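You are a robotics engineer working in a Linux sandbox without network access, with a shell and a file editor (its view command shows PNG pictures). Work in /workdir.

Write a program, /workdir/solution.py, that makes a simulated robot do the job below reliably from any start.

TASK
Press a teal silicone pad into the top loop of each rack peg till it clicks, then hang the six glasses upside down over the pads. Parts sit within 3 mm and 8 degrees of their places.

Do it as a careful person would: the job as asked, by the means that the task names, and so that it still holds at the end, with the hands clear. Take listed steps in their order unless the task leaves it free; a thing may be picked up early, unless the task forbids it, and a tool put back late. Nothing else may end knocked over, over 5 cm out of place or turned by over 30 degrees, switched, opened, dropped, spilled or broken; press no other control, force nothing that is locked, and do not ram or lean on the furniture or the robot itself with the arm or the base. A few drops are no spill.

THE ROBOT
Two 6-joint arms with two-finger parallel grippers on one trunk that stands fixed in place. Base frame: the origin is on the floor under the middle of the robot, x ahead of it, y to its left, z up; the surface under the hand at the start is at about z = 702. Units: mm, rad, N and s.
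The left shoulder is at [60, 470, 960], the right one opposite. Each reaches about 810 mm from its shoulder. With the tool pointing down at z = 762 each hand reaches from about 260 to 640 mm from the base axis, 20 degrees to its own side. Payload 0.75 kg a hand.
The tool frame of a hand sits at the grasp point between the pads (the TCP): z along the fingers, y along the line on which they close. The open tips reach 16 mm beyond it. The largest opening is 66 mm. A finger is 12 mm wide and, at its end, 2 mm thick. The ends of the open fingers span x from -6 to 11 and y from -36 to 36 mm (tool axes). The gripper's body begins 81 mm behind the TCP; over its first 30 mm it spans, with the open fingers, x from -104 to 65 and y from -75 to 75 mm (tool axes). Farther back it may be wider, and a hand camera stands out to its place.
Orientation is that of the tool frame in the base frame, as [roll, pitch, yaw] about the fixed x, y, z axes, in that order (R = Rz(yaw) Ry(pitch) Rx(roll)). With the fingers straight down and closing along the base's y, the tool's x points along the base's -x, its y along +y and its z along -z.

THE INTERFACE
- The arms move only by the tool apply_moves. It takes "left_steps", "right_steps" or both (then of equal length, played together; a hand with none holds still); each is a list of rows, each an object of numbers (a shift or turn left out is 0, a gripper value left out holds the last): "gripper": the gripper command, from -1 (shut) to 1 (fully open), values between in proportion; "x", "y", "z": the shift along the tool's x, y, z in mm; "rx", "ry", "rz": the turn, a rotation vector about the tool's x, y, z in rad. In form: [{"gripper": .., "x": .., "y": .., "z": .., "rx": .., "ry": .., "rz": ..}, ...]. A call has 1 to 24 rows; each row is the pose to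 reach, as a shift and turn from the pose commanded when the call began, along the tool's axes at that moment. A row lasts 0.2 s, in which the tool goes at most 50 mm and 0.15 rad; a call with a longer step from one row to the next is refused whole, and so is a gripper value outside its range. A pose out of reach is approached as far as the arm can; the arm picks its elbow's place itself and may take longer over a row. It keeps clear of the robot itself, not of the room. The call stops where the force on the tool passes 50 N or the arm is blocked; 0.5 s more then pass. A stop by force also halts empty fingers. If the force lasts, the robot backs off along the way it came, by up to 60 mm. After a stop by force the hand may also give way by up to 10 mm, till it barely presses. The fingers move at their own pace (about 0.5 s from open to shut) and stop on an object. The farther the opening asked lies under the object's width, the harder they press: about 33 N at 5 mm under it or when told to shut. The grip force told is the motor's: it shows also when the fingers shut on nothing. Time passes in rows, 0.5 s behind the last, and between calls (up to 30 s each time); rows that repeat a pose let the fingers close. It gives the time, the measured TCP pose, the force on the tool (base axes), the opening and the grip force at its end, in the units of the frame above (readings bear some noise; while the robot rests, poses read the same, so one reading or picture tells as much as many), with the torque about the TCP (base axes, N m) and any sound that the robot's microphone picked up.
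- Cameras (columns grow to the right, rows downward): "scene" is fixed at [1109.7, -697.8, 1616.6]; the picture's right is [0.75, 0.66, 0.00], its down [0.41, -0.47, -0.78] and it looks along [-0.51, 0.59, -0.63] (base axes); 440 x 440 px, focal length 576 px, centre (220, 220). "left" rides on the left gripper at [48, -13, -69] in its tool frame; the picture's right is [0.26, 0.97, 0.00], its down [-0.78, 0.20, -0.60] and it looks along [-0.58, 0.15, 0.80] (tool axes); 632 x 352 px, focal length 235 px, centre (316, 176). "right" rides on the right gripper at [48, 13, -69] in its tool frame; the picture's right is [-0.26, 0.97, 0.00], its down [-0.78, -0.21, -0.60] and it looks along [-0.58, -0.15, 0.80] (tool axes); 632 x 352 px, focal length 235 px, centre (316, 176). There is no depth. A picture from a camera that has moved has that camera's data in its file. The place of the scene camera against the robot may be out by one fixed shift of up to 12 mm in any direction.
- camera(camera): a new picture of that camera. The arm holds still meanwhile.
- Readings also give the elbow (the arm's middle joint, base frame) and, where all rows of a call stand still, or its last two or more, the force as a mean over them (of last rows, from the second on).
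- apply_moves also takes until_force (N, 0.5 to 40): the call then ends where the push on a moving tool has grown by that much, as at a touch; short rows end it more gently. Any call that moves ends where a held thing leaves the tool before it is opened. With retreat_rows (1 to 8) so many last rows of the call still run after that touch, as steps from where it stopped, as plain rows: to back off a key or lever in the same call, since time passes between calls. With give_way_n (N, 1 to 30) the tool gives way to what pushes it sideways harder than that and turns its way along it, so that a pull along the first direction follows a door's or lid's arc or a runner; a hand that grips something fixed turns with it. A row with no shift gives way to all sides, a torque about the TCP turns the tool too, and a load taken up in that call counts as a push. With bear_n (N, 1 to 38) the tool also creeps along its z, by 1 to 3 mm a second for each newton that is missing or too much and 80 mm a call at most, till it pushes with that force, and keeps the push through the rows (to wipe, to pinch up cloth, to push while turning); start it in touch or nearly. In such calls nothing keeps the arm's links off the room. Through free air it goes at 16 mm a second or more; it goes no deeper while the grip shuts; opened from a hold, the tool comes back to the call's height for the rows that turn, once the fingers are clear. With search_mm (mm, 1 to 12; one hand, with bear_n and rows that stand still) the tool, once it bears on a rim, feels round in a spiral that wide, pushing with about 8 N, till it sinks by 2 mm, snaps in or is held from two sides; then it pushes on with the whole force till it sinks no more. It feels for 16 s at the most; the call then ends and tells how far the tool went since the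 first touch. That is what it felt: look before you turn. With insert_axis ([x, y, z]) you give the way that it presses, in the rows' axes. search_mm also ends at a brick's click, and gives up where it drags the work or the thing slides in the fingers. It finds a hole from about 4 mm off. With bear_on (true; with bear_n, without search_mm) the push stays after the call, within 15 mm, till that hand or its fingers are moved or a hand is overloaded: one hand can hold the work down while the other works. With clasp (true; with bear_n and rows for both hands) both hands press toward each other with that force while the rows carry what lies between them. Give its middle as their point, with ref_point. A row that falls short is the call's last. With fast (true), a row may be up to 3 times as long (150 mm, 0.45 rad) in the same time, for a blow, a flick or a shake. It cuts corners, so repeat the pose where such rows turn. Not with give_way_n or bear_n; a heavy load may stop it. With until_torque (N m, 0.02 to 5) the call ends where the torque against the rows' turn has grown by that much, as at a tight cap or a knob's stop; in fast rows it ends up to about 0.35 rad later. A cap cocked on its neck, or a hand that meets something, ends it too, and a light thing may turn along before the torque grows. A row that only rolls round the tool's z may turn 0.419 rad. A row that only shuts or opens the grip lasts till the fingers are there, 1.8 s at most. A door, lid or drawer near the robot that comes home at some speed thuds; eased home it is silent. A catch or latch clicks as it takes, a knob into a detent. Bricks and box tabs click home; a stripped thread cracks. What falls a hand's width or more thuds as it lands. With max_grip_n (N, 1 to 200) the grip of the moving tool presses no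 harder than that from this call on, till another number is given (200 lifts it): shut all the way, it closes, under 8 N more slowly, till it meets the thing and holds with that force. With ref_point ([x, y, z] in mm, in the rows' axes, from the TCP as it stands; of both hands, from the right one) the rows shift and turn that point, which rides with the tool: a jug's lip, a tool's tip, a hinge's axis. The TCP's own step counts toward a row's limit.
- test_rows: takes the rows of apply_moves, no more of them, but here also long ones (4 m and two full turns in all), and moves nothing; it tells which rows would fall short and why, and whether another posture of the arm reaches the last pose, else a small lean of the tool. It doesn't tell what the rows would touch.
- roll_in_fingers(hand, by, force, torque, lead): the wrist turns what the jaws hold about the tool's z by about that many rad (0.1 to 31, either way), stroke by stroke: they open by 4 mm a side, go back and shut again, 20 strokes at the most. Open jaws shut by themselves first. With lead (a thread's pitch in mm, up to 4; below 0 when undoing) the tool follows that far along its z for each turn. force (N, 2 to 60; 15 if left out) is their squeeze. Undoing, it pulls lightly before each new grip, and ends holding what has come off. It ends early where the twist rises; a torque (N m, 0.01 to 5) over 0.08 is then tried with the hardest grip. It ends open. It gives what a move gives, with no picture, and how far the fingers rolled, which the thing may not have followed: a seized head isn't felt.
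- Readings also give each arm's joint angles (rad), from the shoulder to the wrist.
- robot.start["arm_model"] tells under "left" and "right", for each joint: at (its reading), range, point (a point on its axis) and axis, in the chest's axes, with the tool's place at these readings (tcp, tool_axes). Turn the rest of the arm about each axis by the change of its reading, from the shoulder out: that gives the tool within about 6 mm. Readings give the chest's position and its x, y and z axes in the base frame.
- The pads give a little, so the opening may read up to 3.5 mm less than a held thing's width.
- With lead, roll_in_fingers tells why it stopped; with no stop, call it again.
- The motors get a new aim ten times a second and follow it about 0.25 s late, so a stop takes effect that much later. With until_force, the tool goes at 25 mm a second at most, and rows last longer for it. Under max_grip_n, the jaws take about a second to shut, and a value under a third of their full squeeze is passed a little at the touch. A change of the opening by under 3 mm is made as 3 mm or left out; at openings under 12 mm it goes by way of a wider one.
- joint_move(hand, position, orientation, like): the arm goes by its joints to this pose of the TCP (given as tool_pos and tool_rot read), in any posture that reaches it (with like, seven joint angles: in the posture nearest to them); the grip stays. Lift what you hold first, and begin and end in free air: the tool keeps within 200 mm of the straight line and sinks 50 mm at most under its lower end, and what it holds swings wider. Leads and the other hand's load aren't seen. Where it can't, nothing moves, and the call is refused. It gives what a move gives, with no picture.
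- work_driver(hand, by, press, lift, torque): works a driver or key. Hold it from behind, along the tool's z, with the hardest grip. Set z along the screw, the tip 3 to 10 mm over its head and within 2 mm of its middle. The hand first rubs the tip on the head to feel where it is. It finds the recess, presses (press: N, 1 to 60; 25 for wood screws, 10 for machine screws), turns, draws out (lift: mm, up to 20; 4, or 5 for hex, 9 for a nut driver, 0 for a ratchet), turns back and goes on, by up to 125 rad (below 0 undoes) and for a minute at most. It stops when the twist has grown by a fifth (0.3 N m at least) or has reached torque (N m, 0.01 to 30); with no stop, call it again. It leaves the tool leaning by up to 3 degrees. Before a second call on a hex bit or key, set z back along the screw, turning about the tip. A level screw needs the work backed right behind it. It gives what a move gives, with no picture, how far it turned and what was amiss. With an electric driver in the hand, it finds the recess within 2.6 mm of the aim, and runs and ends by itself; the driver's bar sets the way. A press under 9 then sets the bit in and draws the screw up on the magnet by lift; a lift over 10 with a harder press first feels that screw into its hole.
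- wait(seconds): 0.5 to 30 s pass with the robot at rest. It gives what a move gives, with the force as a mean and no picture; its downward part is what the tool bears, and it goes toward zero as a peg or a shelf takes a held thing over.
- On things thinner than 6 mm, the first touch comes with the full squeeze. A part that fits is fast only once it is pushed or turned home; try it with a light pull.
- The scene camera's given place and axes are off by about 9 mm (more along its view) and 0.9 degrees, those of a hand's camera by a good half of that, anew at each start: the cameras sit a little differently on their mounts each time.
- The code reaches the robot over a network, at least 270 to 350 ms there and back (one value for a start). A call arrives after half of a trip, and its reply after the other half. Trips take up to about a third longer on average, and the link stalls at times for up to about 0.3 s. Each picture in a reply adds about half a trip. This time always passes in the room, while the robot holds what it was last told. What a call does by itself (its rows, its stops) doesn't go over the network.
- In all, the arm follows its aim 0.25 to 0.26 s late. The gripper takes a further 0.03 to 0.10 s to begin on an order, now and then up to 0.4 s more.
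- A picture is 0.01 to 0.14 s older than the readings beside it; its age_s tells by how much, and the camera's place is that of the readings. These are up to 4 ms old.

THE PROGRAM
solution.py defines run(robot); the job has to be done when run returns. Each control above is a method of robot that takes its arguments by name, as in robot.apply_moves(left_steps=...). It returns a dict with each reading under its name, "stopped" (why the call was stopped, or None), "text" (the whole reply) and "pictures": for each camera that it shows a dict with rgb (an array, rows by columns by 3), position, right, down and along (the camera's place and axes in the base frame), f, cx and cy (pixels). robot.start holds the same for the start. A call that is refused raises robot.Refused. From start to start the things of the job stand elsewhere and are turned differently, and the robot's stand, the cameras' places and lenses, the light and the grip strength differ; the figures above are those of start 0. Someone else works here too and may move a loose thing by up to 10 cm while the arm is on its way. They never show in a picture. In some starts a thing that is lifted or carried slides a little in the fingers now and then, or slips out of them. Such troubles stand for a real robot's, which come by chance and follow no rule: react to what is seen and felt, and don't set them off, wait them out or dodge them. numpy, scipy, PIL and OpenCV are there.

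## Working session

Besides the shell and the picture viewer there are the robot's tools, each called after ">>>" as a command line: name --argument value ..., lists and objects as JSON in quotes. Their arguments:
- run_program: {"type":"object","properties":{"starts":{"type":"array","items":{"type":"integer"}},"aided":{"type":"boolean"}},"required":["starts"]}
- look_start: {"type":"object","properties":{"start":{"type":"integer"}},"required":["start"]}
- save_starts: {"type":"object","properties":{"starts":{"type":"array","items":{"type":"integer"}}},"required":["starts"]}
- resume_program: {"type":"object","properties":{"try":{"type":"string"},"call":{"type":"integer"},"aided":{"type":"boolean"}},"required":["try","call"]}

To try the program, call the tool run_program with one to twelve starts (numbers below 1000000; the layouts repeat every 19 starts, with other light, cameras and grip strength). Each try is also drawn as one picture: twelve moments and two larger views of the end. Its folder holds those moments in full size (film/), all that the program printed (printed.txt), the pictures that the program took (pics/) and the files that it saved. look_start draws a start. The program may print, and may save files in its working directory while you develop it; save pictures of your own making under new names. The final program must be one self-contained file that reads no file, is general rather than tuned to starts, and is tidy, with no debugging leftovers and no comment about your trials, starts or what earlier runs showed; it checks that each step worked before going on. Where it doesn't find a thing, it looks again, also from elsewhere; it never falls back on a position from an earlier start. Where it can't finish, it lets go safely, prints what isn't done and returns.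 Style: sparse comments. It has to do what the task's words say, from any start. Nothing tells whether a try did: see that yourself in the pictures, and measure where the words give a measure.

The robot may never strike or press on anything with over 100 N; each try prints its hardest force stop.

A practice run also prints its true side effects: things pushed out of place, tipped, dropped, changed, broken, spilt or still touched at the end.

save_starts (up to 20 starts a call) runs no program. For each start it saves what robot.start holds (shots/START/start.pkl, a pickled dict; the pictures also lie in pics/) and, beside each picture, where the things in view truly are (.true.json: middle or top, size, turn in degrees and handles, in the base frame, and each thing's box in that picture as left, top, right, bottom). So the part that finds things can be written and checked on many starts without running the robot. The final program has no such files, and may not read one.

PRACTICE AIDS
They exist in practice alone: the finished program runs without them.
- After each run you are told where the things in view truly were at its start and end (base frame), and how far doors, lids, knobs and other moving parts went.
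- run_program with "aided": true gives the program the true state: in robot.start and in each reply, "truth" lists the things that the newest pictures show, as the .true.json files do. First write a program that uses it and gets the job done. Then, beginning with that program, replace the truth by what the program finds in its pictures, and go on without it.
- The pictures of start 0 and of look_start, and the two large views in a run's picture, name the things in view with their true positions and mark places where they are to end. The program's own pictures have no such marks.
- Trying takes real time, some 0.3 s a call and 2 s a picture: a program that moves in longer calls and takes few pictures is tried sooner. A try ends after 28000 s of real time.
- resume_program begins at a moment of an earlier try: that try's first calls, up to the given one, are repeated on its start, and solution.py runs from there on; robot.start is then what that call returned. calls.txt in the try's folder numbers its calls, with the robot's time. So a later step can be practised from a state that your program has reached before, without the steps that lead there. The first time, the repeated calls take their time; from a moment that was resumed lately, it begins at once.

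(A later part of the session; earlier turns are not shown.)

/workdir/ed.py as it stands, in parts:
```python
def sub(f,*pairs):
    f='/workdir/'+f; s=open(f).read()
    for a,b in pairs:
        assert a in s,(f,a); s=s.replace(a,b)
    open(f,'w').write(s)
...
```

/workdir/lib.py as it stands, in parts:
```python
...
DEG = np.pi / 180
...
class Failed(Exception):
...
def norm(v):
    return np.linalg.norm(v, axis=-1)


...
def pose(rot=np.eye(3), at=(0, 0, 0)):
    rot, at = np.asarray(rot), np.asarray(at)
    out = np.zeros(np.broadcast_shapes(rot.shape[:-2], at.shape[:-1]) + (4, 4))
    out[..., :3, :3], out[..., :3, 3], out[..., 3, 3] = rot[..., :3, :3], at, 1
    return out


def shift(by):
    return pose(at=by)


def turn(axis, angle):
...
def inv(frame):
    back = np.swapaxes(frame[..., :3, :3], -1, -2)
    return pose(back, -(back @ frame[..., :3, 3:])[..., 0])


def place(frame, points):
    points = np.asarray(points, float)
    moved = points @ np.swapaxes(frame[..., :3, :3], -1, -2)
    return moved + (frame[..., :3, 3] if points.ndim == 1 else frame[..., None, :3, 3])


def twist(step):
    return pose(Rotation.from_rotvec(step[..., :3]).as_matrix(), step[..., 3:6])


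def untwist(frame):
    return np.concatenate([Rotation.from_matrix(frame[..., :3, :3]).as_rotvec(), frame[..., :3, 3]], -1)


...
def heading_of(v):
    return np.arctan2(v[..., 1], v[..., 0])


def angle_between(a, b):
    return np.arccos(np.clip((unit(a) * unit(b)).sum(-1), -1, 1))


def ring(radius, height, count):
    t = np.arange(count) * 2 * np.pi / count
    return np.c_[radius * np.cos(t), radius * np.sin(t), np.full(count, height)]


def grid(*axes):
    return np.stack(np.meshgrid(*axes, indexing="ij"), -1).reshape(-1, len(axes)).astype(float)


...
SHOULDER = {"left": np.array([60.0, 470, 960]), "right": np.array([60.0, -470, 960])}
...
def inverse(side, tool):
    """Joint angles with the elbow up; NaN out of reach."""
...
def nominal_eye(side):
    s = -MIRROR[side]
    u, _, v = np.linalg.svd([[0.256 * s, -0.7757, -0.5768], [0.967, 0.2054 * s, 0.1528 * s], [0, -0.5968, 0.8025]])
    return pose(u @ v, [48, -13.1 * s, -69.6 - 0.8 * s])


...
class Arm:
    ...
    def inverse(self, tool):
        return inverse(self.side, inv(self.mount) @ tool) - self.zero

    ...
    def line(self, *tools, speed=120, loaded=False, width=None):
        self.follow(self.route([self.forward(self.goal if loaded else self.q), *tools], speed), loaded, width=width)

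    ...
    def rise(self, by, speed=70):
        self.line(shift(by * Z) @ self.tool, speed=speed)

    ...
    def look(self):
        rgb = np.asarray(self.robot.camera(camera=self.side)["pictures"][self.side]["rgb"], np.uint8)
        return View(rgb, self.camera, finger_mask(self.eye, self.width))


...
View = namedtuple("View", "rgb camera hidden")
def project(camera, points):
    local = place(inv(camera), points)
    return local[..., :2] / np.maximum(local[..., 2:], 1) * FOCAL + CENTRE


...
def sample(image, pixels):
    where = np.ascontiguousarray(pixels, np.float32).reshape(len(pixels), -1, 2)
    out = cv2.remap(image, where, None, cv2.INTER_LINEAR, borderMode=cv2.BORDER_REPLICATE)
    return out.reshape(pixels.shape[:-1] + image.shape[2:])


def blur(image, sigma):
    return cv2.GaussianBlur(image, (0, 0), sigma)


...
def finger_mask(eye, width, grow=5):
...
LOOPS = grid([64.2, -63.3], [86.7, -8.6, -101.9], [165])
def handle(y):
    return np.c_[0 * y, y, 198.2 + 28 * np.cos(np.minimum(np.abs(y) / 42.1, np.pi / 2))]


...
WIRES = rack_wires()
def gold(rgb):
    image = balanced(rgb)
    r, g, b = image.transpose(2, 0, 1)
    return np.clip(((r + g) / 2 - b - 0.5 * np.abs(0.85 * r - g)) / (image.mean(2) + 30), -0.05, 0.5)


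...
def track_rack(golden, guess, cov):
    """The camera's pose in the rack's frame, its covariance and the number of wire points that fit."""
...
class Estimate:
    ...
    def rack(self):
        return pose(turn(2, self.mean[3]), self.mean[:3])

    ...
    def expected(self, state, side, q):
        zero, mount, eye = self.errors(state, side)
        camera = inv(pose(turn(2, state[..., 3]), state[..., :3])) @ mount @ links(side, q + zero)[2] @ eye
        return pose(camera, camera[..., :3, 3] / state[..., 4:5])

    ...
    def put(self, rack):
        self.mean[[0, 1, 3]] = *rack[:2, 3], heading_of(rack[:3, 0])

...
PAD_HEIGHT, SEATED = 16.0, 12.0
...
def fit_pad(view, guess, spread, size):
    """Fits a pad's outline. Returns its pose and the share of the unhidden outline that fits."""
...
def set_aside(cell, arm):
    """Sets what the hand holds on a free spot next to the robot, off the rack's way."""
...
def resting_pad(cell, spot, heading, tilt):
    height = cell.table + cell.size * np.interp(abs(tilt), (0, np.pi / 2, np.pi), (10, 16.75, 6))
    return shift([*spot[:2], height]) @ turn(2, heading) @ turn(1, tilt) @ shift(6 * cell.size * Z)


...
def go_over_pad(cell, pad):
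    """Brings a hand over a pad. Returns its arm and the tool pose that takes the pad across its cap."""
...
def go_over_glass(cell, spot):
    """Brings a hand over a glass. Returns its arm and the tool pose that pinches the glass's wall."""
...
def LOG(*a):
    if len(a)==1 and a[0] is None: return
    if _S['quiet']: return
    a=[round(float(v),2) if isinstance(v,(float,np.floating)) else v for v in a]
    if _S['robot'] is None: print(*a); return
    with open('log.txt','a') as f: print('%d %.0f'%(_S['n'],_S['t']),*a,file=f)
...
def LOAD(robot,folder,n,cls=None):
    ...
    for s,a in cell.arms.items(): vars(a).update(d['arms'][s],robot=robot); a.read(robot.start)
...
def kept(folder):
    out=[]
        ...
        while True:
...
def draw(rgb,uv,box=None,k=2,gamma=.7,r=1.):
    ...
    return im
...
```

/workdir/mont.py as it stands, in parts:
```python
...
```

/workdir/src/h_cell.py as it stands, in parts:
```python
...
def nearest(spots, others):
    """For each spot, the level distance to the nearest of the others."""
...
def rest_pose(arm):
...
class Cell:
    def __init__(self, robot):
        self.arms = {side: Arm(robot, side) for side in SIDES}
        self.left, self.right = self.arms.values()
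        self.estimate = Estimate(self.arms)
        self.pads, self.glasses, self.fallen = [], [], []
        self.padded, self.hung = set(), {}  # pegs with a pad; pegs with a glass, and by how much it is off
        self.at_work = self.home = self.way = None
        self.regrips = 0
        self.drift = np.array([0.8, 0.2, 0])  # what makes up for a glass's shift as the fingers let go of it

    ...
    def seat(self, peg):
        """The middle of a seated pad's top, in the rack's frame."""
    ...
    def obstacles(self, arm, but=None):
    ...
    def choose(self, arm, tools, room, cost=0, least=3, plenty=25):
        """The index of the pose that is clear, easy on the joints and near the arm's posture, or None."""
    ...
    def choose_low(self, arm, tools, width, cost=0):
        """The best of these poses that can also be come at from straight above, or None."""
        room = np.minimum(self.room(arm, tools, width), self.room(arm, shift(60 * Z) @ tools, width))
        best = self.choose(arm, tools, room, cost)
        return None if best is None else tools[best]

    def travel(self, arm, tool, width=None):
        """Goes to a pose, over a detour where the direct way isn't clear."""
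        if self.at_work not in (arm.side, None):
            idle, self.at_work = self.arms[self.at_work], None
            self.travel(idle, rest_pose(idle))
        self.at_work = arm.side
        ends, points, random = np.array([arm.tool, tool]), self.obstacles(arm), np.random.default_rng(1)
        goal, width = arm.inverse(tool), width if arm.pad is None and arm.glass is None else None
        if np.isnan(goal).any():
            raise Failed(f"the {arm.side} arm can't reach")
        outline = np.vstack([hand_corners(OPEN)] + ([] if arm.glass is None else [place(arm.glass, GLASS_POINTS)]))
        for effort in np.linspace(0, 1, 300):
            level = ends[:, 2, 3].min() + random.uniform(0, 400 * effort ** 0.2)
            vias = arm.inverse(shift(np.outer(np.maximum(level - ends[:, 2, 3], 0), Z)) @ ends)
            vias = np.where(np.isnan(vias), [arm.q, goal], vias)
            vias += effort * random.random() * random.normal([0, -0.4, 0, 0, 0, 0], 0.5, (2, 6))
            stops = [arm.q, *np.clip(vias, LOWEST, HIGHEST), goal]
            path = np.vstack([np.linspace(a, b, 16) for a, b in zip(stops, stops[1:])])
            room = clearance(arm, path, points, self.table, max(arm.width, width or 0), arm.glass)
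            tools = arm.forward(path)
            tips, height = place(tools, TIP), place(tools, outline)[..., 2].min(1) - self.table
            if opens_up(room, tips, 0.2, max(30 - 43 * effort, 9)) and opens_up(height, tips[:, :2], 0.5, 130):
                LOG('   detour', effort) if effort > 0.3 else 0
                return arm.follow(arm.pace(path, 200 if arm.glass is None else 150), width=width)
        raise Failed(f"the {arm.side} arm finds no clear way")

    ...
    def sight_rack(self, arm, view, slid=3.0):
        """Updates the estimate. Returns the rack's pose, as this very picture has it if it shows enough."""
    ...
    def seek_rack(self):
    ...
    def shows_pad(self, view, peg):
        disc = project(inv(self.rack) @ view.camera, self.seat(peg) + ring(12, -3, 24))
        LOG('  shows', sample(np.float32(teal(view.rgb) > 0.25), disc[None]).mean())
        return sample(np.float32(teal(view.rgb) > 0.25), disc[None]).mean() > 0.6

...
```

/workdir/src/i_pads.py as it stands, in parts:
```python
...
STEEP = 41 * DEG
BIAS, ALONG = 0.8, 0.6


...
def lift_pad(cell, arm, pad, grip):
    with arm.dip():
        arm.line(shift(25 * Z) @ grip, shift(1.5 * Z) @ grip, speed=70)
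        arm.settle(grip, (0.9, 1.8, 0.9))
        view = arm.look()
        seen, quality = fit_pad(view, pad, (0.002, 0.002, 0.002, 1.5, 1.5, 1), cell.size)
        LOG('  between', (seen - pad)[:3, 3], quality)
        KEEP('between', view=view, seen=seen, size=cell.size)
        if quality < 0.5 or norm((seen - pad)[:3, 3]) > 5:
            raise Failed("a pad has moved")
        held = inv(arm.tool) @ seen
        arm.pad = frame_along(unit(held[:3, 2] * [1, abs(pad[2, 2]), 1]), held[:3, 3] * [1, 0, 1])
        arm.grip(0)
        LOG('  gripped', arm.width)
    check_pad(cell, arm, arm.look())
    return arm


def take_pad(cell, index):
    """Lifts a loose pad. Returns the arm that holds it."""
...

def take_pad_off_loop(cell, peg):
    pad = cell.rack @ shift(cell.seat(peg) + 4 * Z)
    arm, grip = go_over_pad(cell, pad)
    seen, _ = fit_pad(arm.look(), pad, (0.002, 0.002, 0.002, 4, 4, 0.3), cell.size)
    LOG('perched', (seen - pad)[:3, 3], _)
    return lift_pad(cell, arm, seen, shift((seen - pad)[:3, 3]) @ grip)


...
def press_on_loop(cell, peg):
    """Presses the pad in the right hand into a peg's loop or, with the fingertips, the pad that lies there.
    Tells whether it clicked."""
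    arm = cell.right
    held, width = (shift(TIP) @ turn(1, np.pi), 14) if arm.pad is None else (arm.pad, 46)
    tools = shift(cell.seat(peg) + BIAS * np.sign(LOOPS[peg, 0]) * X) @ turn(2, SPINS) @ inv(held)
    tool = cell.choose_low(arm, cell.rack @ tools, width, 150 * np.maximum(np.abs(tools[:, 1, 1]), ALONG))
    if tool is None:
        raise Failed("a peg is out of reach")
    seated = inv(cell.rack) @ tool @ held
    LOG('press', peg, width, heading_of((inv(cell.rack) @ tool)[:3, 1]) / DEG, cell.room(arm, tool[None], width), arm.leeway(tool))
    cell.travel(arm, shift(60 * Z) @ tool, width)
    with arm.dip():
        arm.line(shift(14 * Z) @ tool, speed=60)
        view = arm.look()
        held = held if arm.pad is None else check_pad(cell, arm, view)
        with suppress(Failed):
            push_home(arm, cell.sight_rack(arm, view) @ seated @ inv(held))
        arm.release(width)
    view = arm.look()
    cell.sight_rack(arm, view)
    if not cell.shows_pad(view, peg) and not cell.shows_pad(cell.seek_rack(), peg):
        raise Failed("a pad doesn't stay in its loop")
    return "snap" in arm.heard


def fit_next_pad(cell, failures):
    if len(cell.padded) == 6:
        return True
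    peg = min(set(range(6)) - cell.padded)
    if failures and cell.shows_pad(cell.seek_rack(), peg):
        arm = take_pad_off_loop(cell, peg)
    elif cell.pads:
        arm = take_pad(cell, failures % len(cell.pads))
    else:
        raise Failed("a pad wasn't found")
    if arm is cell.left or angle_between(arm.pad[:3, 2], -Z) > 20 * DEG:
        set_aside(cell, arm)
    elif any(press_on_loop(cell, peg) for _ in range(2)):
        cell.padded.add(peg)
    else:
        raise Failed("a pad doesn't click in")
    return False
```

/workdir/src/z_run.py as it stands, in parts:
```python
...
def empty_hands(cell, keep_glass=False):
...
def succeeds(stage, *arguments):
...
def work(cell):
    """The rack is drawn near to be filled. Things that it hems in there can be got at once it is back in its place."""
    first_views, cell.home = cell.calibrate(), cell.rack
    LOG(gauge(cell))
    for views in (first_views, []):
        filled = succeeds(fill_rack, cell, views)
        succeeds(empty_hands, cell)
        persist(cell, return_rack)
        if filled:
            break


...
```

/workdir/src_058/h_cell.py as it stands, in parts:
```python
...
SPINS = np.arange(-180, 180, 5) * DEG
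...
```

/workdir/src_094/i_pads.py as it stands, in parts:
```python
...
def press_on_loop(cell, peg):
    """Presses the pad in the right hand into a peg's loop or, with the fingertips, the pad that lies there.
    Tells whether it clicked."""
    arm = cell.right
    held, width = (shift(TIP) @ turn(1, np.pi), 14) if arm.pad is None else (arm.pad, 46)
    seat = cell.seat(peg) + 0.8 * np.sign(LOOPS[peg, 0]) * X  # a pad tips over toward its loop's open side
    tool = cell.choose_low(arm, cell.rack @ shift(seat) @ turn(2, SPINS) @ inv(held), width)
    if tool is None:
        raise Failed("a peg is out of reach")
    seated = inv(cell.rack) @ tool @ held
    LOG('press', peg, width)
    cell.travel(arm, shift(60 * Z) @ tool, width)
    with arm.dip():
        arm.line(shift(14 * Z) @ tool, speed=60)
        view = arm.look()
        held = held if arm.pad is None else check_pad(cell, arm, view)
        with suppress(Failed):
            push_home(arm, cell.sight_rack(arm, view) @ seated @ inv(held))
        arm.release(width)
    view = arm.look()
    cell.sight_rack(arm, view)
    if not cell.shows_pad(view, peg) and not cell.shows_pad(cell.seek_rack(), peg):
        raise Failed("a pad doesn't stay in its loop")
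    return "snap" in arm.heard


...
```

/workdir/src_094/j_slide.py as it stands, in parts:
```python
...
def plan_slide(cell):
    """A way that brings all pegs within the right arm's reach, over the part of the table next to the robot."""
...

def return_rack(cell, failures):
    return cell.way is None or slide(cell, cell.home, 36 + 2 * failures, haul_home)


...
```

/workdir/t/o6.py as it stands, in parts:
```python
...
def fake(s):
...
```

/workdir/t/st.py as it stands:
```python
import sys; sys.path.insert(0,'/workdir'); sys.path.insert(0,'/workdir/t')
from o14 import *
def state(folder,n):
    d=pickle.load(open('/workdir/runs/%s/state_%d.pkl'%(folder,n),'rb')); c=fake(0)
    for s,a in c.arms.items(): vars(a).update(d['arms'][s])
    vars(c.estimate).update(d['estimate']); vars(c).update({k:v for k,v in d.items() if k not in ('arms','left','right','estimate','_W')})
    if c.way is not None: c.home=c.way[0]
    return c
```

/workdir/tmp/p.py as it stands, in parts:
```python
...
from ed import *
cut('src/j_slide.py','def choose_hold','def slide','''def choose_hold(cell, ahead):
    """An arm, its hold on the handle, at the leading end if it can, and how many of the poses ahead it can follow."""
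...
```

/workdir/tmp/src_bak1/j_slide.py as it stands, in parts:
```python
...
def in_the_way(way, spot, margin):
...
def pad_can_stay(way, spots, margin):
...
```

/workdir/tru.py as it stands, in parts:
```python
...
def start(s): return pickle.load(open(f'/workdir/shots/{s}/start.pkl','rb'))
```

```bash
cd /workdir && python - <<'E'
from ed import *
sub('src/h_cell.py',
('''        room = np.minimum(self.room(arm, tools, width), self.room(arm, shift(60 * Z) @ tools, width))
        best = self.choose(arm, tools, room, cost)
''','''        beneath = np.vstack([self.obstacles(arm) - depth * Z for depth in range(0, 151, 30)])
        room = self.room(arm, tools, width, beneath[beneath[:, 2] > self.table])
        best = self.choose(arm, tools, np.minimum(room, self.room(arm, shift(60 * Z) @ tools, width)), cost)
'''),
('''        ends, points, random = np.array([arm.tool, tool]), self.obstacles(arm), np.random.default_rng(1)
''','''        ends, points, random = np.array([arm.tool, tool]), self.obstacles(arm), self.random
'''),
('''        self.regrips = 0
''','''        self.regrips, self.random = 0, np.random.default_rng(1)
'''))
sub('src/z_run.py',
('''        succeeds(empty_hands, cell)
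''',''))
sub('src/j_slide.py',
('''def return_rack(cell, failures):
''','''def return_rack(cell, failures):
    empty_hands(cell)
'''))
E
python build.py; sed -n 1,30p t/o6.py; cat > t/o42.py <<'E'
from st import *
def pick(c,i):
    spot=c.pads.pop(i); pad=resting_pad(c,spot,0,0); arm,grip=go_over_pad(c,pad); arm.line(grip)
    arm.pad=inv(arm.tool)@pose(turn(2,heading_of(arm.tool[:3,1])-np.pi/2),spot); arm.width=31; arm.rise(60); return arm
def pickg(c,i):
    spot=c.glasses.pop(i); arm,grip=go_over_glass(c,spot); arm.glass=inv(grip)@shift(spot); arm.width=4; return arm
rng=np.random.default_rng(int(sys.argv[1]))
for s in range(19):
    c=fake(s); c.home=c.rack; out=[]; t0=time.time()
    try:
      while True:
        c.way=plan_slide(c)
        pads=[i for i,p in enumerate(c.pads) if not pad_can_stay(c.way,p)]; pads.sort(key=lambda i: norm(c.pads[i]-SHOULDER['right']))
        gl=[i for i,p in enumerate(c.glasses) if in_the_way(c.way,p,60)]
        if gl: set_aside(c,pickg(c,gl[0])); out.append('G')
        elif pads: set_aside(c,pick(c,pads[0])); out.append('p')
        else: break
      c.estimate.put(c.way[-1]@twist(rng.normal(0,[0,0,.04,6,6,0]))); c.right.q=c.right.inverse(rest_pose(c.right))
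      while c.pads and len(out)<40:
        at=c.pads[0][:2].round(); arm=pick(c,0); out.append('%d'%(angle_between(arm.tool[:3,2],-Z)/DEG+.5))
        if arm is c.left or angle_between(arm.tool[:3,2],-Z)>20*DEG: out.append(at); set_aside(c,arm); continue
        peg=len(c.padded); tools=shift(c.seat(peg))@turn(2,SPINS)@inv(arm.pad)
        tool=c.choose_low(arm,c.rack@tools,44,150*np.maximum(np.abs(tools[:,1,1]),.7)); out.append('(%.1f %d)'%(abs((inv(c.rack)@tool)[1,1]),c.room(arm,tool[None],44)[0])); c.travel(arm,shift(60*Z)@tool); arm.pad=None; arm.width=46; c.padded.add(peg)
      while c.glasses:
        arm=pickg(c,np.argmin(nearest(c.glasses,SHOULDER['left']))); out.append('g%d'%(angle_between(arm.tool[:3,2],-Z)/DEG+.5))
        if arm is c.right or angle_between(arm.tool[:3,2],-Z)>24*DEG: set_aside(c,arm)
        arm.glass=None
    except Failed as e: out.append(e)
    print(s,*out,'%.0fs'%(time.time()-t0),flush=True)
E
python t/o42.py 0
```

```text
import sys,time; sys.path.insert(0,'/workdir'); sys.path.insert(0,'/workdir/t')
from lib import *
import lib
from tru import truth,start
from lay import base,P
class R: pass
def fake(s):
    r=R(); r.start=start(s); c=Cell(r); T=truth(s); t=T['rack'][0]
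    c.estimate.mean[:4]=*t['centre'][:2],t['foot_top_z'][0],(t['yaw']+90)*DEG
    c.glasses=[np.r_[g['centre'][:2],c.table] for g in T['glass']]; c.pads=[np.r_[g['centre'][:2],c.table+16] for g in T['pad']]
    for a in c.arms.values(): a.q=a.goal=a.inverse(rest_pose(a))
    c.home=c.rack; return c
if __name__=='__main__':
  ims=[]; lib._S['quiet']=True
  for s in range(19):
    c=fake(s); way=plan_slide(c); im=base(s); out=np.vstack([ring(32,0,16)[i*4:i*4+5]+np.multiply(q,(55,100,0)) for i,q in enumerate(((1,1,0),(-1,1,0),(-1,-1,0),(1,-1,0)))])
    L=[]
    for p in list(c.pads):
        keep=c.pads; c.pads=[q for q in keep if q is not p]; T,lean=pad_grips(c,p); g=choose_low(c,c.right,T,52,50*lean); c.pads=keep; L.append(None if g is None else round(angle_between(g[:3,2],-Z)/DEG))
    for w in way[[7,9,11,13,15]]: cv2.polylines(im,[np.array([P(b) for b in place(w,out)])],True,(200,150,0))
    c.pads=[]; H=[]; like=None
    for i,w in enumerate(way[[0,7,9,11,13,15]]):
        c.right.width=30 if i==0 else 4
        try: like=post_grip(c,w,POST_IN_TOOL,like); H.append('%.0f/%.2f'%(heading_of(like[:3,2])/DEG,c.right.leeway(like)))
        except Failed: H.append('--')
    print(s,way[-1][:2,3].round(),round(heading_of(way[-1][:3,0])/DEG),round(norm((place(way[-1],LOOPS)-SHOULDER['right'])[:,:2]).max()),*H,L)
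    ims.append(im)
  from mont import mont
  mont(ims,4)
0 p p p p 0 (0.6 6) 0 (0.2 6) 0 (0.6 6) 0 (0.6 6) 0 (0.0 6) 15 (0.6 6) g4 g4 g4 g4 g4 g50 g4 2s
1 p p p p p 0 (0.0 6) 0 (0.6 6) 0 (0.6 6) 0 (0.6 6) 15 (0.1 6) 15 (0.0 6) g4 g4 g4 g4 g18 g40 g4 3s
2 G p p p p p 0 (0.6 6) 0 (0.6 6) 0 (0.6 6) 15 (0.6 6) 15 (0.1 6) 0 (0.6 6) g4 g4 g4 g4 g4 g4 2s
3 p p p p 15 (0.6 6) 0 (0.6 6) 0 (0.6 6) 0 (0.6 6) 15 (0.3 6) 15 (0.3 6) g4 g4 g4 g4 g4 g18 2s
4 p p p p 0 (0.0 6) 0 (0.0 6) 15 (0.6 6) 0 (0.6 6) 0 (0.0 6) 15 (0.0 6) g4 g4 g4 g4 g4 g4 2s
5 p p p p p p 0 (0.6 6) 0 (0.6 6) 0 (0.6 6) 15 (0.6 6) 0 (0.0 6) 15 (0.0 6) g4 g4 g4 g4 g4 g18 2s
6 p p p p p p 0 (0.6 6) 0 (0.6 6) 0 (0.6 6) 30 [ 269. -403.] 0 (0.3 6) 15 (0.1 6) 0 (0.6 6) g4 g4 g4 g4 g4 g50 g4 2s
7 p p p p 0 (0.6 6) 0 (0.0 6) 15 (0.6 6) 0 (0.6 6) 0 (0.0 6) 15 (0.3 6) g4 g4 g4 g4 g4 g4 2s
8 p p p p 0 (0.6 6) 0 (0.6 6) 15 (0.6 6) 0 (0.6 6) 0 (0.0 6) 15 (0.0 6) g4 g4 g4 g4 g4 g30 g4 3s
9 p p p p 30 [ 198. -437.] 0 (0.6 6) 0 (0.6 6) 0 (0.6 6) 0 (0.3 6) 30 [ 269. -403.] 15 (0.3 6) 0 (0.6 6) g4 g4 g4 g4 g30 g4 g40 g4 3s
10 p p p p p p 0 (0.6 6) 0 (0.6 6) 0 (0.6 6) 15 (0.6 6) 0 (0.1 6) 15 (0.3 6) g4 g4 g4 g4 g4 g4 3s
11 p p p p p p 0 (0.6 6) 0 (0.6 6) 0 (0.6 6) 15 (0.6 6) 0 (0.0 6) 15 (0.0 6) g4 g4 g4 g4 g4 g30 g4 2s
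12 p p p p p 0 (0.5 6) 0 (0.6 6) 0 (0.6 6) 0 (0.6 6) 0 (0.0 6) 15 (0.6 6) g4 g4 g4 g4 g4 g40 g4 2s
13 p p p p p p 0 (0.6 6) 0 (0.6 6) 15 (0.6 6) 15 (0.6 6) 0 (0.1 6) 15 (0.3 6) g4 g4 g4 g4 g4 g18 2s
14 p p p p p p p 0 (0.6 6) 0 (0.6 6) 0 (0.6 6) 0 (0.6 6) 30 [ 269. -403.] 15 (0.1 6) 0 (0.6 6) g4 g4 g4 g4 g4 g30 g4 4s
15 p p p p p p 0 (0.6 6) 0 (0.6 6) 0 (0.6 6) 0 (0.6 6) 15 (0.1 6) 15 (0.0 6) g4 g4 g4 g4 g4 g18 3s
16 p p p p p p 0 (0.6 6) 0 (0.6 6) 0 (0.6 6) 0 (0.6 6) 0 (0.0 6) 15 (0.1 6) g4 g4 g4 g4 g4 g30 g4 3s
17 G p p p p p 0 (0.4 6) 0 (0.6 6) 15 (0.6 6) 15 (0.0 6) 0 (0.0 6) 15 (0.3 6) g4 g4 g4 g4 g18 g40 g4 2s
18 G p p p p p p 0 (0.6 6) 0 (0.6 6) 0 (0.6 6) 15 (0.6 6) 0 (0.3 3) 15 (0.6 6) g4 g4 g4 g4 g18 g18 3s
```

```bash
cd /workdir && cat > t/o43.py <<'E'
from st import *
for run,n0,calls in (('094_start13',353,{332:3,353:4,386:5,402:5,577:5}),('095_start13',None,{334:3,360:4}),('063_start14',None,None),('068_start15',None,None),('068_start18',None,None),('067_start11',None,None),('055_start4',None,None)):
    try: K=kept('/workdir/runs/'+run)
    except Exception as e: print(run,e); continue
    size=[k['size'] for k in K if 'size' in k][0]
    if calls is None: calls={int(l.split()[0]):int(l.split()[3]) for l in open('/workdir/runs/%s/log.txt'%run) if ' press ' in l and l.split()[4:5]==['14']}
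    for k in K:
        if k['tag']=='sight' and k['n'] in calls:
            cam=pose(k['camera'],size*k['camera'][:3,3]); seat=size*(LOOPS[calls[k['n']]]+SEATED*Z)
            v=View(k['rgb'],cam,finger_mask(nominal_eye('right'),46)); g=shift(seat+2*Z)
            R=[t for t in k['truth'] if t['name']=='glass rack']; tr=''
            if R:
                R=R[0]; T=inv(pose(turn(2,(R['yaw']+90)*DEG),(*R['centre'][:2],R['foot_top_z'][0])))
                p=min([t for t in k['truth'] if 'silic' in t['name']],key=lambda t:norm(place(T,t['centre'])-seat)); tr=(place(T,p['centre'])-seat).round(1),p['tilt']
            o=[]
            for sp in ((.002,.002,.002,4,4,.3),(.002,.2,.002,4,4,1.5),(.1,.2,.002,4,4,1.5)):
                s,q=fit_pad(v,g,sp,size); u=untwist(inv(g)@s); o+=[np.r_[u[:2]/DEG,u[3:]].round(1),round(q,2)]
            print(run[-7:],k['n'],*o,tr)
E
python t/o43.py
```

```text
start13 332 [-0.  -0.  -0.7  0.1  0. ] 1.0 [-0.  -4.1 -1.3  0.1  0.2] 1.0 [-0.5 -4.4 -1.4  0.2  0.2] 1.0 (array([-0.8,  0. , -6.3]), 0)
start13 353 [ 0.  -0.  -0.7  0.3  0.1] 1.0 [-0.  -2.  -1.   0.4  0.7] 1.0 [ 1.6 -1.6 -0.9  0.2  0.6] 1.0 (array([-1.5, -0.5, -6.3]), 0)
start13 386 [-0.   0.   2.7  1.4  0. ] 1.0 [-0.   9.2  4.   1.3 -0.2] 1.0 [-1.5  7.5  3.7  1.5 -0.2] 1.0 (array([ 0.9,  0.1, -6.3]), 16)
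start13 402 [-0.   0.   5.7  2.  -1. ] 0.8 [-0.  14.4  7.3  2.  -0.5] 1.0 [-1.5 14.6  7.3  2.2 -0.5] 1.0 (array([ 4.8,  1.3, -7.3]), 16)
start13 577 [-0.   0.   4.1  1.8 -1.2] 0.9 [-0.  13.8  5.6  1.8 -0.6] 1.0 [-0.4 14.   5.6  1.8 -0.5] 1.0 (array([ 4.3,  0.7, -7.3]), 16)
start13 334 [ 0.  -0.  -0.5  0.1  0. ] 0.98 [ 0.  -0.1 -0.5  0.1  0.1] 0.98 [ 1.8 -1.1 -0.6 -0.2  0. ] 0.98 (array([-1.3, -0.7, -6.2]), 0)
start13 360 [ 0.   0.   4.8  0.2 -0.1] 0.82 [ 0.  14.   6.4  0.6 -1.1] 0.94 [ 1.8 13.4  6.3  0.4 -1. ] 0.96 (array([ 4.6, -0.7, -7.2]), 16)
start15 283 [-0.  -0.   0.6  0.4  0.8] 0.98 [-0.  -0.4  0.3  0.5  1.6] 1.0 [-0.4 -0.7  0.2  0.5  1.6] 1.0 (array([ 0. , -0.3, -4.9]), 0)
start15 391 [-0.  -0.  -0.8  1.   1.1] 1.0 [-0.  -0.6 -1.1  1.1  2. ] 1.0 [-0.6 -1.  -1.2  1.2  2. ] 1.0 (array([-0.1, -0.3, -4.9]), 0)
start18 381 [ 0.   0.  -0.7 -0.1  0.2] 0.9 [ 0.   0.1 -1.2 -0.6  1.7] 0.92 [ 6.9 -3.8 -1.7 -1.4  1.4] 0.94 (array([-1.2, -0.9, -5.1]), 0)
start11 325 [ 0.   0.   3.3  1.2 -0.4] 1.0 [ 0.  11.4  4.7  1.2 -0.3] 1.0 [ 0.9 11.2  4.7  1.1 -0.4] 1.0 (array([ 2.4,  0.3, -6.5]), 16)
```

```bash
cd /workdir && python - <<'E'
from ed import *
sub('src/i_pads.py',
('BIAS, ALONG = 0.8, 0.6\n',''),
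('''def take_pad_off_loop(cell, peg):
    pad = cell.rack @ shift(cell.seat(peg) + 4 * Z)
    arm, grip = go_over_pad(cell, pad)
    seen, _ = fit_pad(arm.look(), pad, (0.002, 0.002, 0.002, 4, 4, 0.3), cell.size)
    LOG('perched', (seen - pad)[:3, 3], _)
    return lift_pad(cell, arm, seen, shift((seen - pad)[:3, 3]) @ grip)
''','''def pad_on_loop(cell, arm, peg):
    """The pose of a pad that lies loose on a loop, and how far it is off the middle."""
    view = arm.look()
    level = cell.sight_rack(arm, view) @ shift(cell.seat(peg) + 2 * Z)
    pad, _ = fit_pad(view, level, (0.002, 0.25, 0.002, 4, 4, 1.5), cell.size)
    LOG('  perched', untwist(inv(level) @ pad) * [57, 57, 57, 1, 1, 1], _)
    return pad, norm((pad - level)[:2, 3])


def take_pad_off_loop(cell, peg):
    pad = cell.rack @ shift(cell.seat(peg))
    for _ in range(2):
        expected, (arm, grip) = pad, go_over_pad(cell, pad)
        pad, _ = pad_on_loop(cell, arm, peg)
    return lift_pad(cell, arm, pad, shift((pad - expected)[:3, 3]) @ grip)
'''),
('''    Tells whether it clicked."""
''','''    Tells whether it clicked. Lest the pad tip toward the loop's open side, the jaws close across the handle."""
'''),
('(arm.pad, 46)','(arm.pad, 44)'),
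('BIAS * np.sign','0.8 * np.sign'),('ALONG))','0.6))'),
('''    view = arm.look()
    cell.sight_rack(arm, view)
    if not cell.shows_pad(view, peg) and not cell.shows_pad(cell.seek_rack(), peg):
        raise Failed("a pad doesn't stay in its loop")
    return "snap" in arm.heard
''','''    if not cell.shows_pad(arm.look(), peg) and not cell.shows_pad(cell.seek_rack(), peg):
        raise Failed("a pad doesn't stay in its loop")
    if pad_on_loop(cell, arm, peg)[1] > 3 and "snap" not in arm.heard:
        raise Failed("a pad has tipped in its loop")
    return "snap" in arm.heard
'''),
('''    if failures and cell.shows_pad(cell.seek_rack(), peg):
        arm = take_pad_off_loop(cell, peg)
    elif cell.pads:
        arm = take_pad(cell, failures % len(cell.pads))
    else:
        raise Failed("a pad wasn't found")
''','''    if failures and cell.shows_pad(cell.seek_rack(), peg):
        set_aside(cell, take_pad_off_loop(cell, peg))
    if not cell.pads:
        raise Failed("a pad wasn't found")
    arm = take_pad(cell, -failures % len(cell.pads))
'''))
sub('src/h_cell.py',('ring(12, -3, 24)','ring(10, -3, 24)'))
E
cat > t/e31.py <<'E'
FROM=('094_start13',402)
def _run(robot):
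    cell=LOAD(robot,*FROM); cell.random=np.random.default_rng(1)
    succeeds(fit_next_pad,cell,1)
E
python build.py t/e31.py
```

```text
(no output)
```

>>> resume_program --try "094_start13" --call 402 --aided true

```text
start 13: the program ran to its end; ended at 889 s after 7 calls; force stops 0; side effects: drip tray was pushed out of place; picture: runs/097_start13/film.png
truly, at the start (base frame, mm): embossed glass middle [332.0, 488.0, 757.0], turned -32.0 degrees; embossed glass middle [673.0, 448.0, 757.0], turned -94.0 degrees; embossed glass middle [351.0, 362.0, 757.0], turned -69.0 degrees; embossed glass middle [348.0, 231.0, 757.0], turned -150.0 degrees; embossed glass middle [572.0, 375.0, 757.0], turned 95.0 degrees; embossed glass middle [683.0, 254.0, 757.0], turned -83.0 degrees; silicone pad middle [514.0, -230.0, 714.0], turned 104.0 degrees; silicone pad middle [573.0, -60.0, 714.0], turned -149.0 degrees; silicone pad middle [375.0, -251.0, 714.0], turned 134.0 degrees; silicone pad middle [396.0, 32.0, 714.0], turned 84.0 degrees; silicone pad middle [432.0, -67.0, 714.0], turned 12.0 degrees; silicone pad middle [516.0, -118.0, 714.0], turned 171.0 degrees; glass rack middle [536.0, 110.0, 818.0], turned -79.0 degrees; drip tray middle [536.0, 110.0, 713.0], turned -79.0 degrees; folded paper middle [574.0, -187.0, 711.0], its own corners [[564.0, -125.0, 719.0], [577.0, -251.0, 706.0], [584.0, -250.0, 706.0], [570.0, -124.0, 719.0]], 100% lying open; tea box flap middle [572.0, -287.0, 784.0], turned to 143.0 degrees (shut 0.0, open 160.0)
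truly, at the end (base frame, mm): embossed glass middle [332.0, 488.0, 757.0], turned -32.0 degrees; embossed glass middle [673.0, 448.0, 757.0], turned -94.0 degrees; embossed glass middle [351.0, 362.0, 757.0], turned -69.0 degrees; embossed glass middle [348.0, 231.0, 757.0], turned -150.0 degrees; embossed glass middle [572.0, 375.0, 757.0], turned 95.0 degrees; embossed glass middle [683.0, 254.0, 757.0], turned -83.0 degrees; silicone pad middle [453.0, -162.0, 872.0], turned 118.0 degrees; silicone pad middle [286.0, -301.0, 871.0], turned -72.0 degrees; silicone pad middle [334.0, -125.0, 872.0], turned 76.0 degrees; silicone pad middle [426.0, -251.0, 872.0], turned -55.0 degrees; silicone pad middle [399.0, -338.0, 872.0], turned 74.0 degrees; silicone pad middle [306.0, -214.0, 872.0], turned 151.0 degrees; glass rack middle [369.0, -224.0, 818.0], turned -107.0 degrees; drip tray middle [369.0, -224.0, 713.0], turned -107.0 degrees; tea box flap middle [572.0, -282.0, 779.0], turned to 143.0 degrees (shut 0.0, open 160.0); folded paper middle [574.0, -187.0, 711.0], its own corners [[564.0, -125.0, 719.0], [577.0, -251.0, 706.0], [584.0, -250.0, 706.0], [570.0, -124.0, 719.0]], 100% lying open
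truly, parts that move: tea box flap turns from 0 (shut) to 160 (open) degrees: 143 at the start, 143 to 143 on the way, 143 at the end
Broke off a step: a pad wasn't found
```

```bash
cd /workdir && ./L 097_start13 | cut -c1-200
```

```text
/workdir/runs/097_start13
405 880 find [30, 60, 60, 29]
407 884 find [30, 49, 49, 33]
409 888 find [27, 108, 107, 27]
409 888 true glass rack [369.0, -224.0, 818.0] est-true [-3.43 0.65 3.01] tilt 0 yaw -107.0
409 888 shows 0.0
Broke off a step: a pad wasn't found
```

```bash
cd /workdir && ls runs/097_start13/pics | tail -8; python t/mont.py v1.png 2 1.0 full $(ls runs/097_start13/pics/*.png | tail -3) $(./P 094_start13 406)
```

```text
455_right.json
455_right.png
458_right.json
458_right.png
460_right.json
460_right.png
462_right.json
462_right.png
```

View /workdir/v1.png

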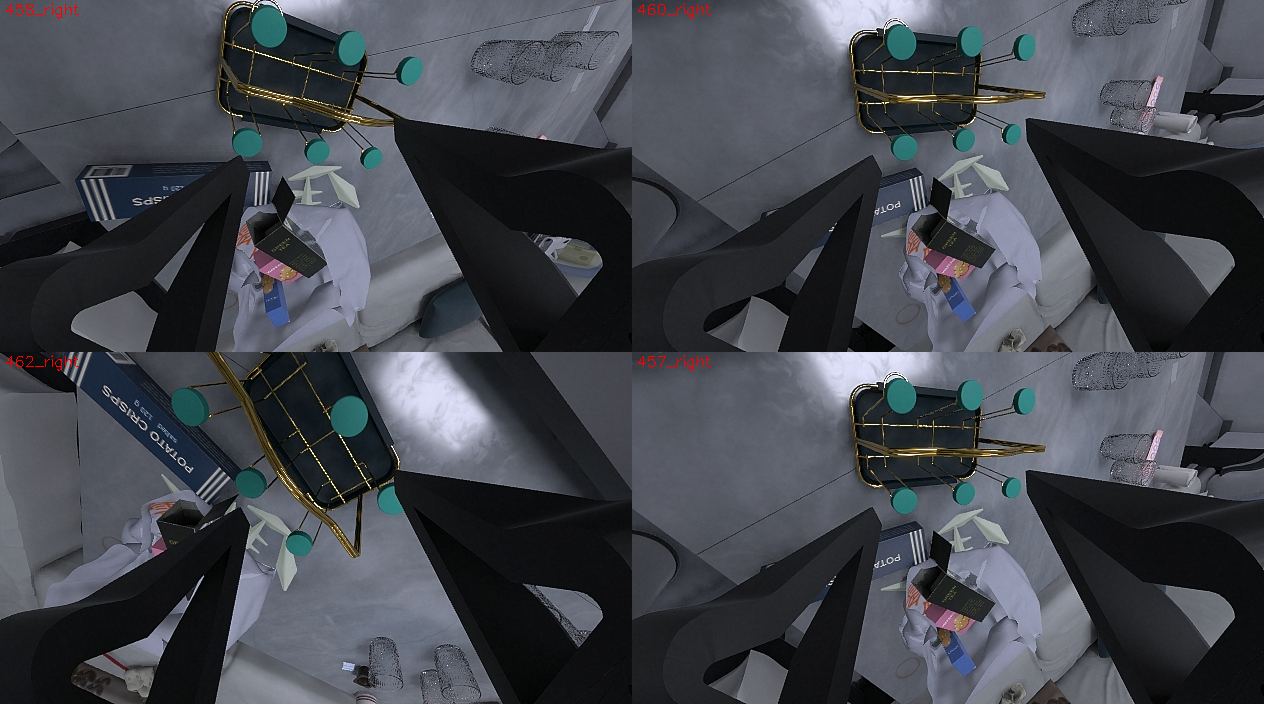

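```bash
cd /workdir && cat src/c_image.py | sed -n 1,75p; grep -ah " find " runs/094*/log.txt runs/068*/log.txt runs/067*/log.txt | python -c "
import sys,re
v=[max(map(int,re.findall(r'\d+',l.split('find')[1]))) for l in sys.stdin]
import numpy as np; print(len(v),np.histogram(v,[0,50,60,70,85,100,120,140,400]))"
```

```text
# ---- Pictures

FOCAL, CENTRE = 235.2, np.array([315.5, 175.5])
View = namedtuple("View", "rgb camera hidden")


def project(camera, points):
    local = place(inv(camera), points)
    return local[..., :2] / np.maximum(local[..., 2:], 1) * FOCAL + CENTRE


def rays(camera, pixels):
    flat = (np.asarray(pixels) - CENTRE) / FOCAL
    return unit(np.concatenate([flat, np.ones_like(flat[..., :1])], -1)) @ camera[:3, :3].T


def on_level(camera, pixels, height):
    ray = rays(camera, pixels)
    return camera[:3, 3] + ray * (height - camera[2, 3]) / np.minimum(ray[..., 2:], -1e-3)


def in_view(pixels, border=3):
    return (np.abs(pixels - CENTRE) < CENTRE - border).all(-1)


def sample(image, pixels):
    where = np.ascontiguousarray(pixels, np.float32).reshape(len(pixels), -1, 2)
    out = cv2.remap(image, where, None, cv2.INTER_LINEAR, borderMode=cv2.BORDER_REPLICATE)
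    return out.reshape(pixels.shape[:-1] + image.shape[2:])


def blur(image, sigma):
    return cv2.GaussianBlur(image, (0, 0), sigma)


def grey(rgb):
    return rgb.astype(np.float32).mean(2)


def balanced(rgb):
    image = rgb.astype(np.float32)
    some = image[::4, ::4].reshape(-1, 3)
    cast = np.median(some[some.sum(1) >= np.median(some.sum(1))], 0) + 1
    return image * np.clip(cast.mean() / cast, 0.8, 1.25)


def across(camera, points, tangents):
    """Pixels of points on curves, and the curves' normals in the picture."""
    pixels = project(camera, points)
    return pixels, unit(project(camera, points + 0.5 * tangents) - pixels)[..., ::-1] * [1, -1]


def peak_offset(before, peak, after):
    return 0.5 * (before - after) / np.minimum(before - 2 * peak + after, -1e-9)


def search(scorers, spread, count=1500):
    """Cross-entropy search about zero, one round for each scorer."""
    random = np.random.default_rng(0)
    mean, cov = np.zeros(len(spread)), spread if np.ndim(spread) == 2 else np.diag(np.square(spread))
    for score in scorers:
        tried = random.multivariate_normal(mean, cov, count)
        best = tried[np.argsort(-score(tried))[:count // 20]]
        mean, cov = best.mean(0), 1.4 * np.cov(best.T)
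    return best[0]


# ---- The camera's place on the hand, from the fingers' edges

def finger_edges(width):
    points, tangents = [], []
    for s in (-1, 1):
        for start, way, steps in (((7.77, width / 2 + 1.97, 16), (-0.203, -0.437, 1), -np.linspace(2, 26, 12)),
                                  ((7.77, width / 2, 16), (-9.8, 0, 0), np.linspace(0.15, 0.85, 6)),
                                  ((-2.03, width / 2, 16), (-0.362, 0.101, -1), np.linspace(2, 56, 18))):
152 (array([ 10,   4,   2,   0,   0,   4,  29, 103]), array([  0,  50,  60,  70,  85, 100, 120, 140, 400]))
```

```bash
cd /workdir && cat > t/o44.py <<'E'
from st import *
import glob,os
if not os.path.exists('/tmp/finds.pkl'):
    C=[]
    for d in sorted(glob.glob('/workdir/runs/094*')+glob.glob('/workdir/runs/068*')+glob.glob('/workdir/runs/067*')):
        K=[k for k in kept(d) if k['tag']=='sight' and k['n']<45 and k['count']>110]
        C+=[(d[-11:],k['rgb'],k['camera'],k['count']) for k in K[:6:2]]
    pickle.dump(C,open('/tmp/finds.pkl','wb'))
C=pickle.load(open('/tmp/finds.pkl','rb'))
def scores(golden,cameras,sigma,pts,cap):
    image = np.clip(golden - 0.03, 0, 0.2)
    image = np.clip(blur(image, sigma) - blur(image, 3 * sigma), -cap / sigma, cap / sigma)
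    image[[0, -1]] = image[:, [0, -1]] = 0
    return sample(image, project(cameras, pts)).sum(1)
def find(golden,camera,mid,pts,cap):
    span,turns=np.arange(-120,121,10),mid[2]+np.arange(-40,40,5)*DEG
    found,nudges=[],grid([-0.6, 0, 0.6], [-0.6, 0, 0.6], [0], [-0.005, 0, 0.005])
    for some in np.split(turns,4):
        tried=grid(mid[0]+span,mid[1]+span,[0],some)
        for sigma in (6,4,3):
            cameras=inv(pose(turn(2,tried[:,3]),tried[:,:3]))@camera
            best=np.argsort(-scores(golden,cameras,sigma,pts,cap))[:150]; top=tried[best[0]]
            tried=np.vstack(tried[best,None]+sigma*nudges)
        found.append(norm(top*[1,1,1,130]))
    return min(found)
V={'old':(WIRES[::2,:3],.1),'thick':(WIRES[WIRES[:,6]>1.5,:3],.1),'thick.2':(WIRES[WIRES[:,6]>1.5,:3],.2),'thicker':(WIRES[WIRES[:,6]>2,:3],.2)}
print(len(C),{k:len(v[0]) for k,v in V.items()})
for name,(pts,cap) in V.items():
    rng=np.random.default_rng(0); r=[]
    for d,rgb,cam,n in C:
        r.append(find(gold(rgb),cam@twist(rng.normal(0,[.006]*3+[2]*3)),rng.uniform(-1,1,3)*[60,60,.4],pts,cap))
    r=np.array(r); print(name,(r>15).sum(),np.median(r),[c[0] for c,x in zip(C,r) if x>15],flush=True)
E
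python build.py; python t/o44.py; grep -a " find " runs/094*/log.txt runs/068*/log.txt runs/067*/log.txt | grep -v "[0-9][0-9][0-9][],]" | cut -c1-70
```

```text
66 {'old': 153, 'thick': 102, 'thick.2': 102, 'thicker': 70}
old 0 4.0382623870004135 []
thick 0 5.04465744512572 []
thick.2 0 4.051872509983706 []
thicker 0 4.007768198240824 []
runs/094_start13/log.txt:404 879 find [41, 45, 41, 37]
runs/094_start13/log.txt:442 957 find [31, 44, 40, 39]
runs/094_start13/log.txt:451 974 find [37, 42, 41, 28]
runs/094_start13/log.txt:489 1053 find [28, 43, 41, 35]
runs/094_start13/log.txt:510 1096 find [37, 60, 61, 37]
runs/094_start13/log.txt:548 1174 find [31, 47, 46, 28]
runs/094_start13/log.txt:600 1273 find [23, 41, 42, 32]
runs/094_start13/log.txt:604 1280 find [33, 38, 46, 34]
runs/094_start13/log.txt:640 1352 find [33, 54, 43, 31]
runs/094_start13/log.txt:644 1359 find [31, 53, 52, 23]
runs/094_start13/log.txt:680 1431 find [39, 54, 43, 33]
runs/094_start13/log.txt:684 1438 find [26, 58, 57, 28]
runs/094_start13/log.txt:720 1510 find [34, 36, 45, 25]
runs/094_start13/log.txt:724 1516 find [28, 48, 44, 35]
runs/094_start9/log.txt:319 694 find [28, 66, 66, 24]
runs/094_start9/log.txt:523 1113 find [45, 45, 44, 32]
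```

```bash
cd /workdir && cat > t/o45.py <<'E'
from st import *
import json,subprocess
for n in (85,229,353,402,449):
    c=state('094_start13',n); m=c.estimate.mean; print(n,m[:3],m[3]/DEG,m[4],m[5:11]/DEG,m[11:14]/DEG,m[14:17],m[17:20]/DEG,m[20:23])
c=state('094_start13',402); arm=c.right
def told(f):
    j=json.load(open(f[:-3]+'json')); return pose(np.c_[j['right'],j['down'],j['along']],j['position'])
d=start(13); T0=pose(Rotation.from_euler('xyz',d['right_tool_rot']).as_matrix(),d['right_tool_pos']); E=inv(T0)@told('/workdir/runs/097_start13/pics/000_right.png')
for n in (458,460,462):
    f='/workdir/runs/097_start13/pics/%d_right.png'%n; rgb=cv2.imread(f)[...,::-1].copy()
    arm.q=inverse('right',told(f)@inv(E)); g=c.estimate.expected(c.estimate.mean,'right',arm.q); G=gold(rgb)
    for sp in ((.03,12),(.015,6),(.008,3)):
        cam,_,cnt=track_rack(G,g,np.diag(np.square([sp[0]]*3+[sp[1]]*3))); print(n,sp,cnt,untwist(inv(g)@cam)*[57,57,57,1,1,1])
    if n==458: cv2.imwrite('/workdir/v1.png',np.vstack([draw(rgb,project(g,WIRES[:,:3]),(150,0,480,200),3)[...,::-1],cv2.cvtColor(cv2.resize(np.uint8(np.clip(G[:200,150:480]*700,0,255)),None,fx=3,fy=3),8)]))
E
python t/o45.py
```

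```text
85 [538.08 107.49 707.62] 10.975324465443395 0.9736300214419304 [ 1.23  0.37 -0.37 -2.71 -0.97 -1.02] [-0.01 -0.23 -0.  ] [-0.33 -1.34 -0.49] [ 0.03 -0.15 -0.15] [ 0.36 -0.25 -0.13]
229 [ 370.66 -220.09  707.6 ] -17.940920483733308 0.9735389649668883 [ 1.23  0.37 -0.36 -2.71 -0.97 -1.02] [-0.01 -0.23 -0.  ] [-0.31 -1.3  -0.54] [ 0.03 -0.15 -0.15] [ 0.36 -0.25 -0.13]
353 [ 370.06 -223.19  708.3 ] -17.466104915011478 0.971773051013809 [ 1.18  0.32 -0.32 -2.71 -0.96 -1.02] [-0.   -0.23 -0.  ] [-0.26 -2.01 -0.56] [ 0.03 -0.15 -0.16] [ 0.37 -0.24 -0.04]
402 [ 366.79 -225.67  708.19] -17.3634742843792 0.9717456412859778 [ 1.18  0.32 -0.32 -2.71 -0.97 -1.02] [-0.   -0.23 -0.  ] [-0.25 -1.96 -0.66] [ 0.03 -0.15 -0.16] [ 0.37 -0.24 -0.03]
449 [ 367.43 -225.3   708.24] -17.420353344962624 0.9713557989728399 [ 1.17  0.3  -0.3  -2.71 -0.96 -1.02] [-0.01 -0.23 -0.  ] [-0.25 -1.86 -0.76] [ 0.03 -0.15 -0.16] [ 0.37 -0.24 -0.01]Traceback (most recent call last):
  File "/workdir/t/o45.py", line 8, in <module>
    d=start(13); T0=pose(Rotation.from_euler('xyz',d['right_tool_rot']).as_matrix(),d['right_tool_pos']); E=inv(T0)@told('/workdir/runs/097_start13/pics/000_right.png')
                                                                                                                    ~~~~^^^^^^^^^^^^^^^^^^^^^^^^^^^^^^^^^^^^^^^^^^^^^^^^
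  File "/workdir/t/o45.py", line 7, in told
    j=json.load(open(f[:-3]+'json')); return pose(np.c_[j['right'],j['down'],j['along']],j['position'])
                ~~~~^^^^^^^^^^^^^^^
FileNotFoundError: [Errno 2] No such file or directory: '/workdir/runs/097_start13/pics/000_right.json'
```

View /workdir/v1.png

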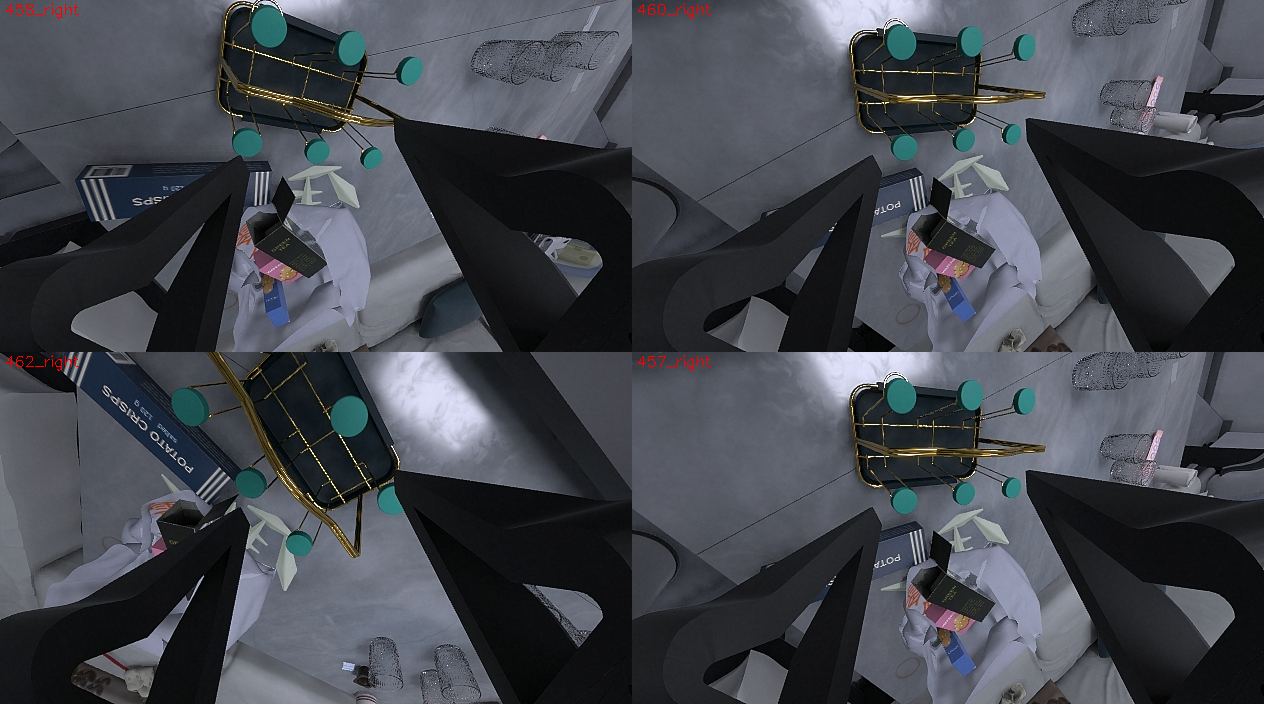

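```bash
cd /workdir && sed -i "s#097_start13/pics/000_right#094_start13/pics/000_right#; s/^for n in (85,229,353,402,449)/for n in ()/" t/o45.py && python t/o45.py
```

```text
458 (0.03, 12) 124 [-0.04 -0.11 -0.07  0.71 -0.29 -1.11]
458 (0.015, 6) 124 [-0.07 -0.08 -0.09  0.56 -0.39 -1.1 ]
458 (0.008, 3) 126 [-0.05 -0.08 -0.08  0.55 -0.37 -1.01]
460 (0.03, 12) 147 [ 0.11 -0.15 -0.18  1.21  0.79 -0.66]
460 (0.015, 6) 150 [ 0.14 -0.14 -0.21  1.25  1.03 -0.68]
460 (0.008, 3) 147 [ 0.09 -0.14 -0.19  1.12  0.65 -0.65]
462 (0.03, 12) 107 [ 0.07  0.    0.02  0.45 -0.65  0.35]
462 (0.015, 6) 107 [ 0.07  0.01  0.03  0.4  -0.63  0.37]
462 (0.008, 3) 108 [ 0.05  0.02  0.02  0.32 -0.78  0.38]
```

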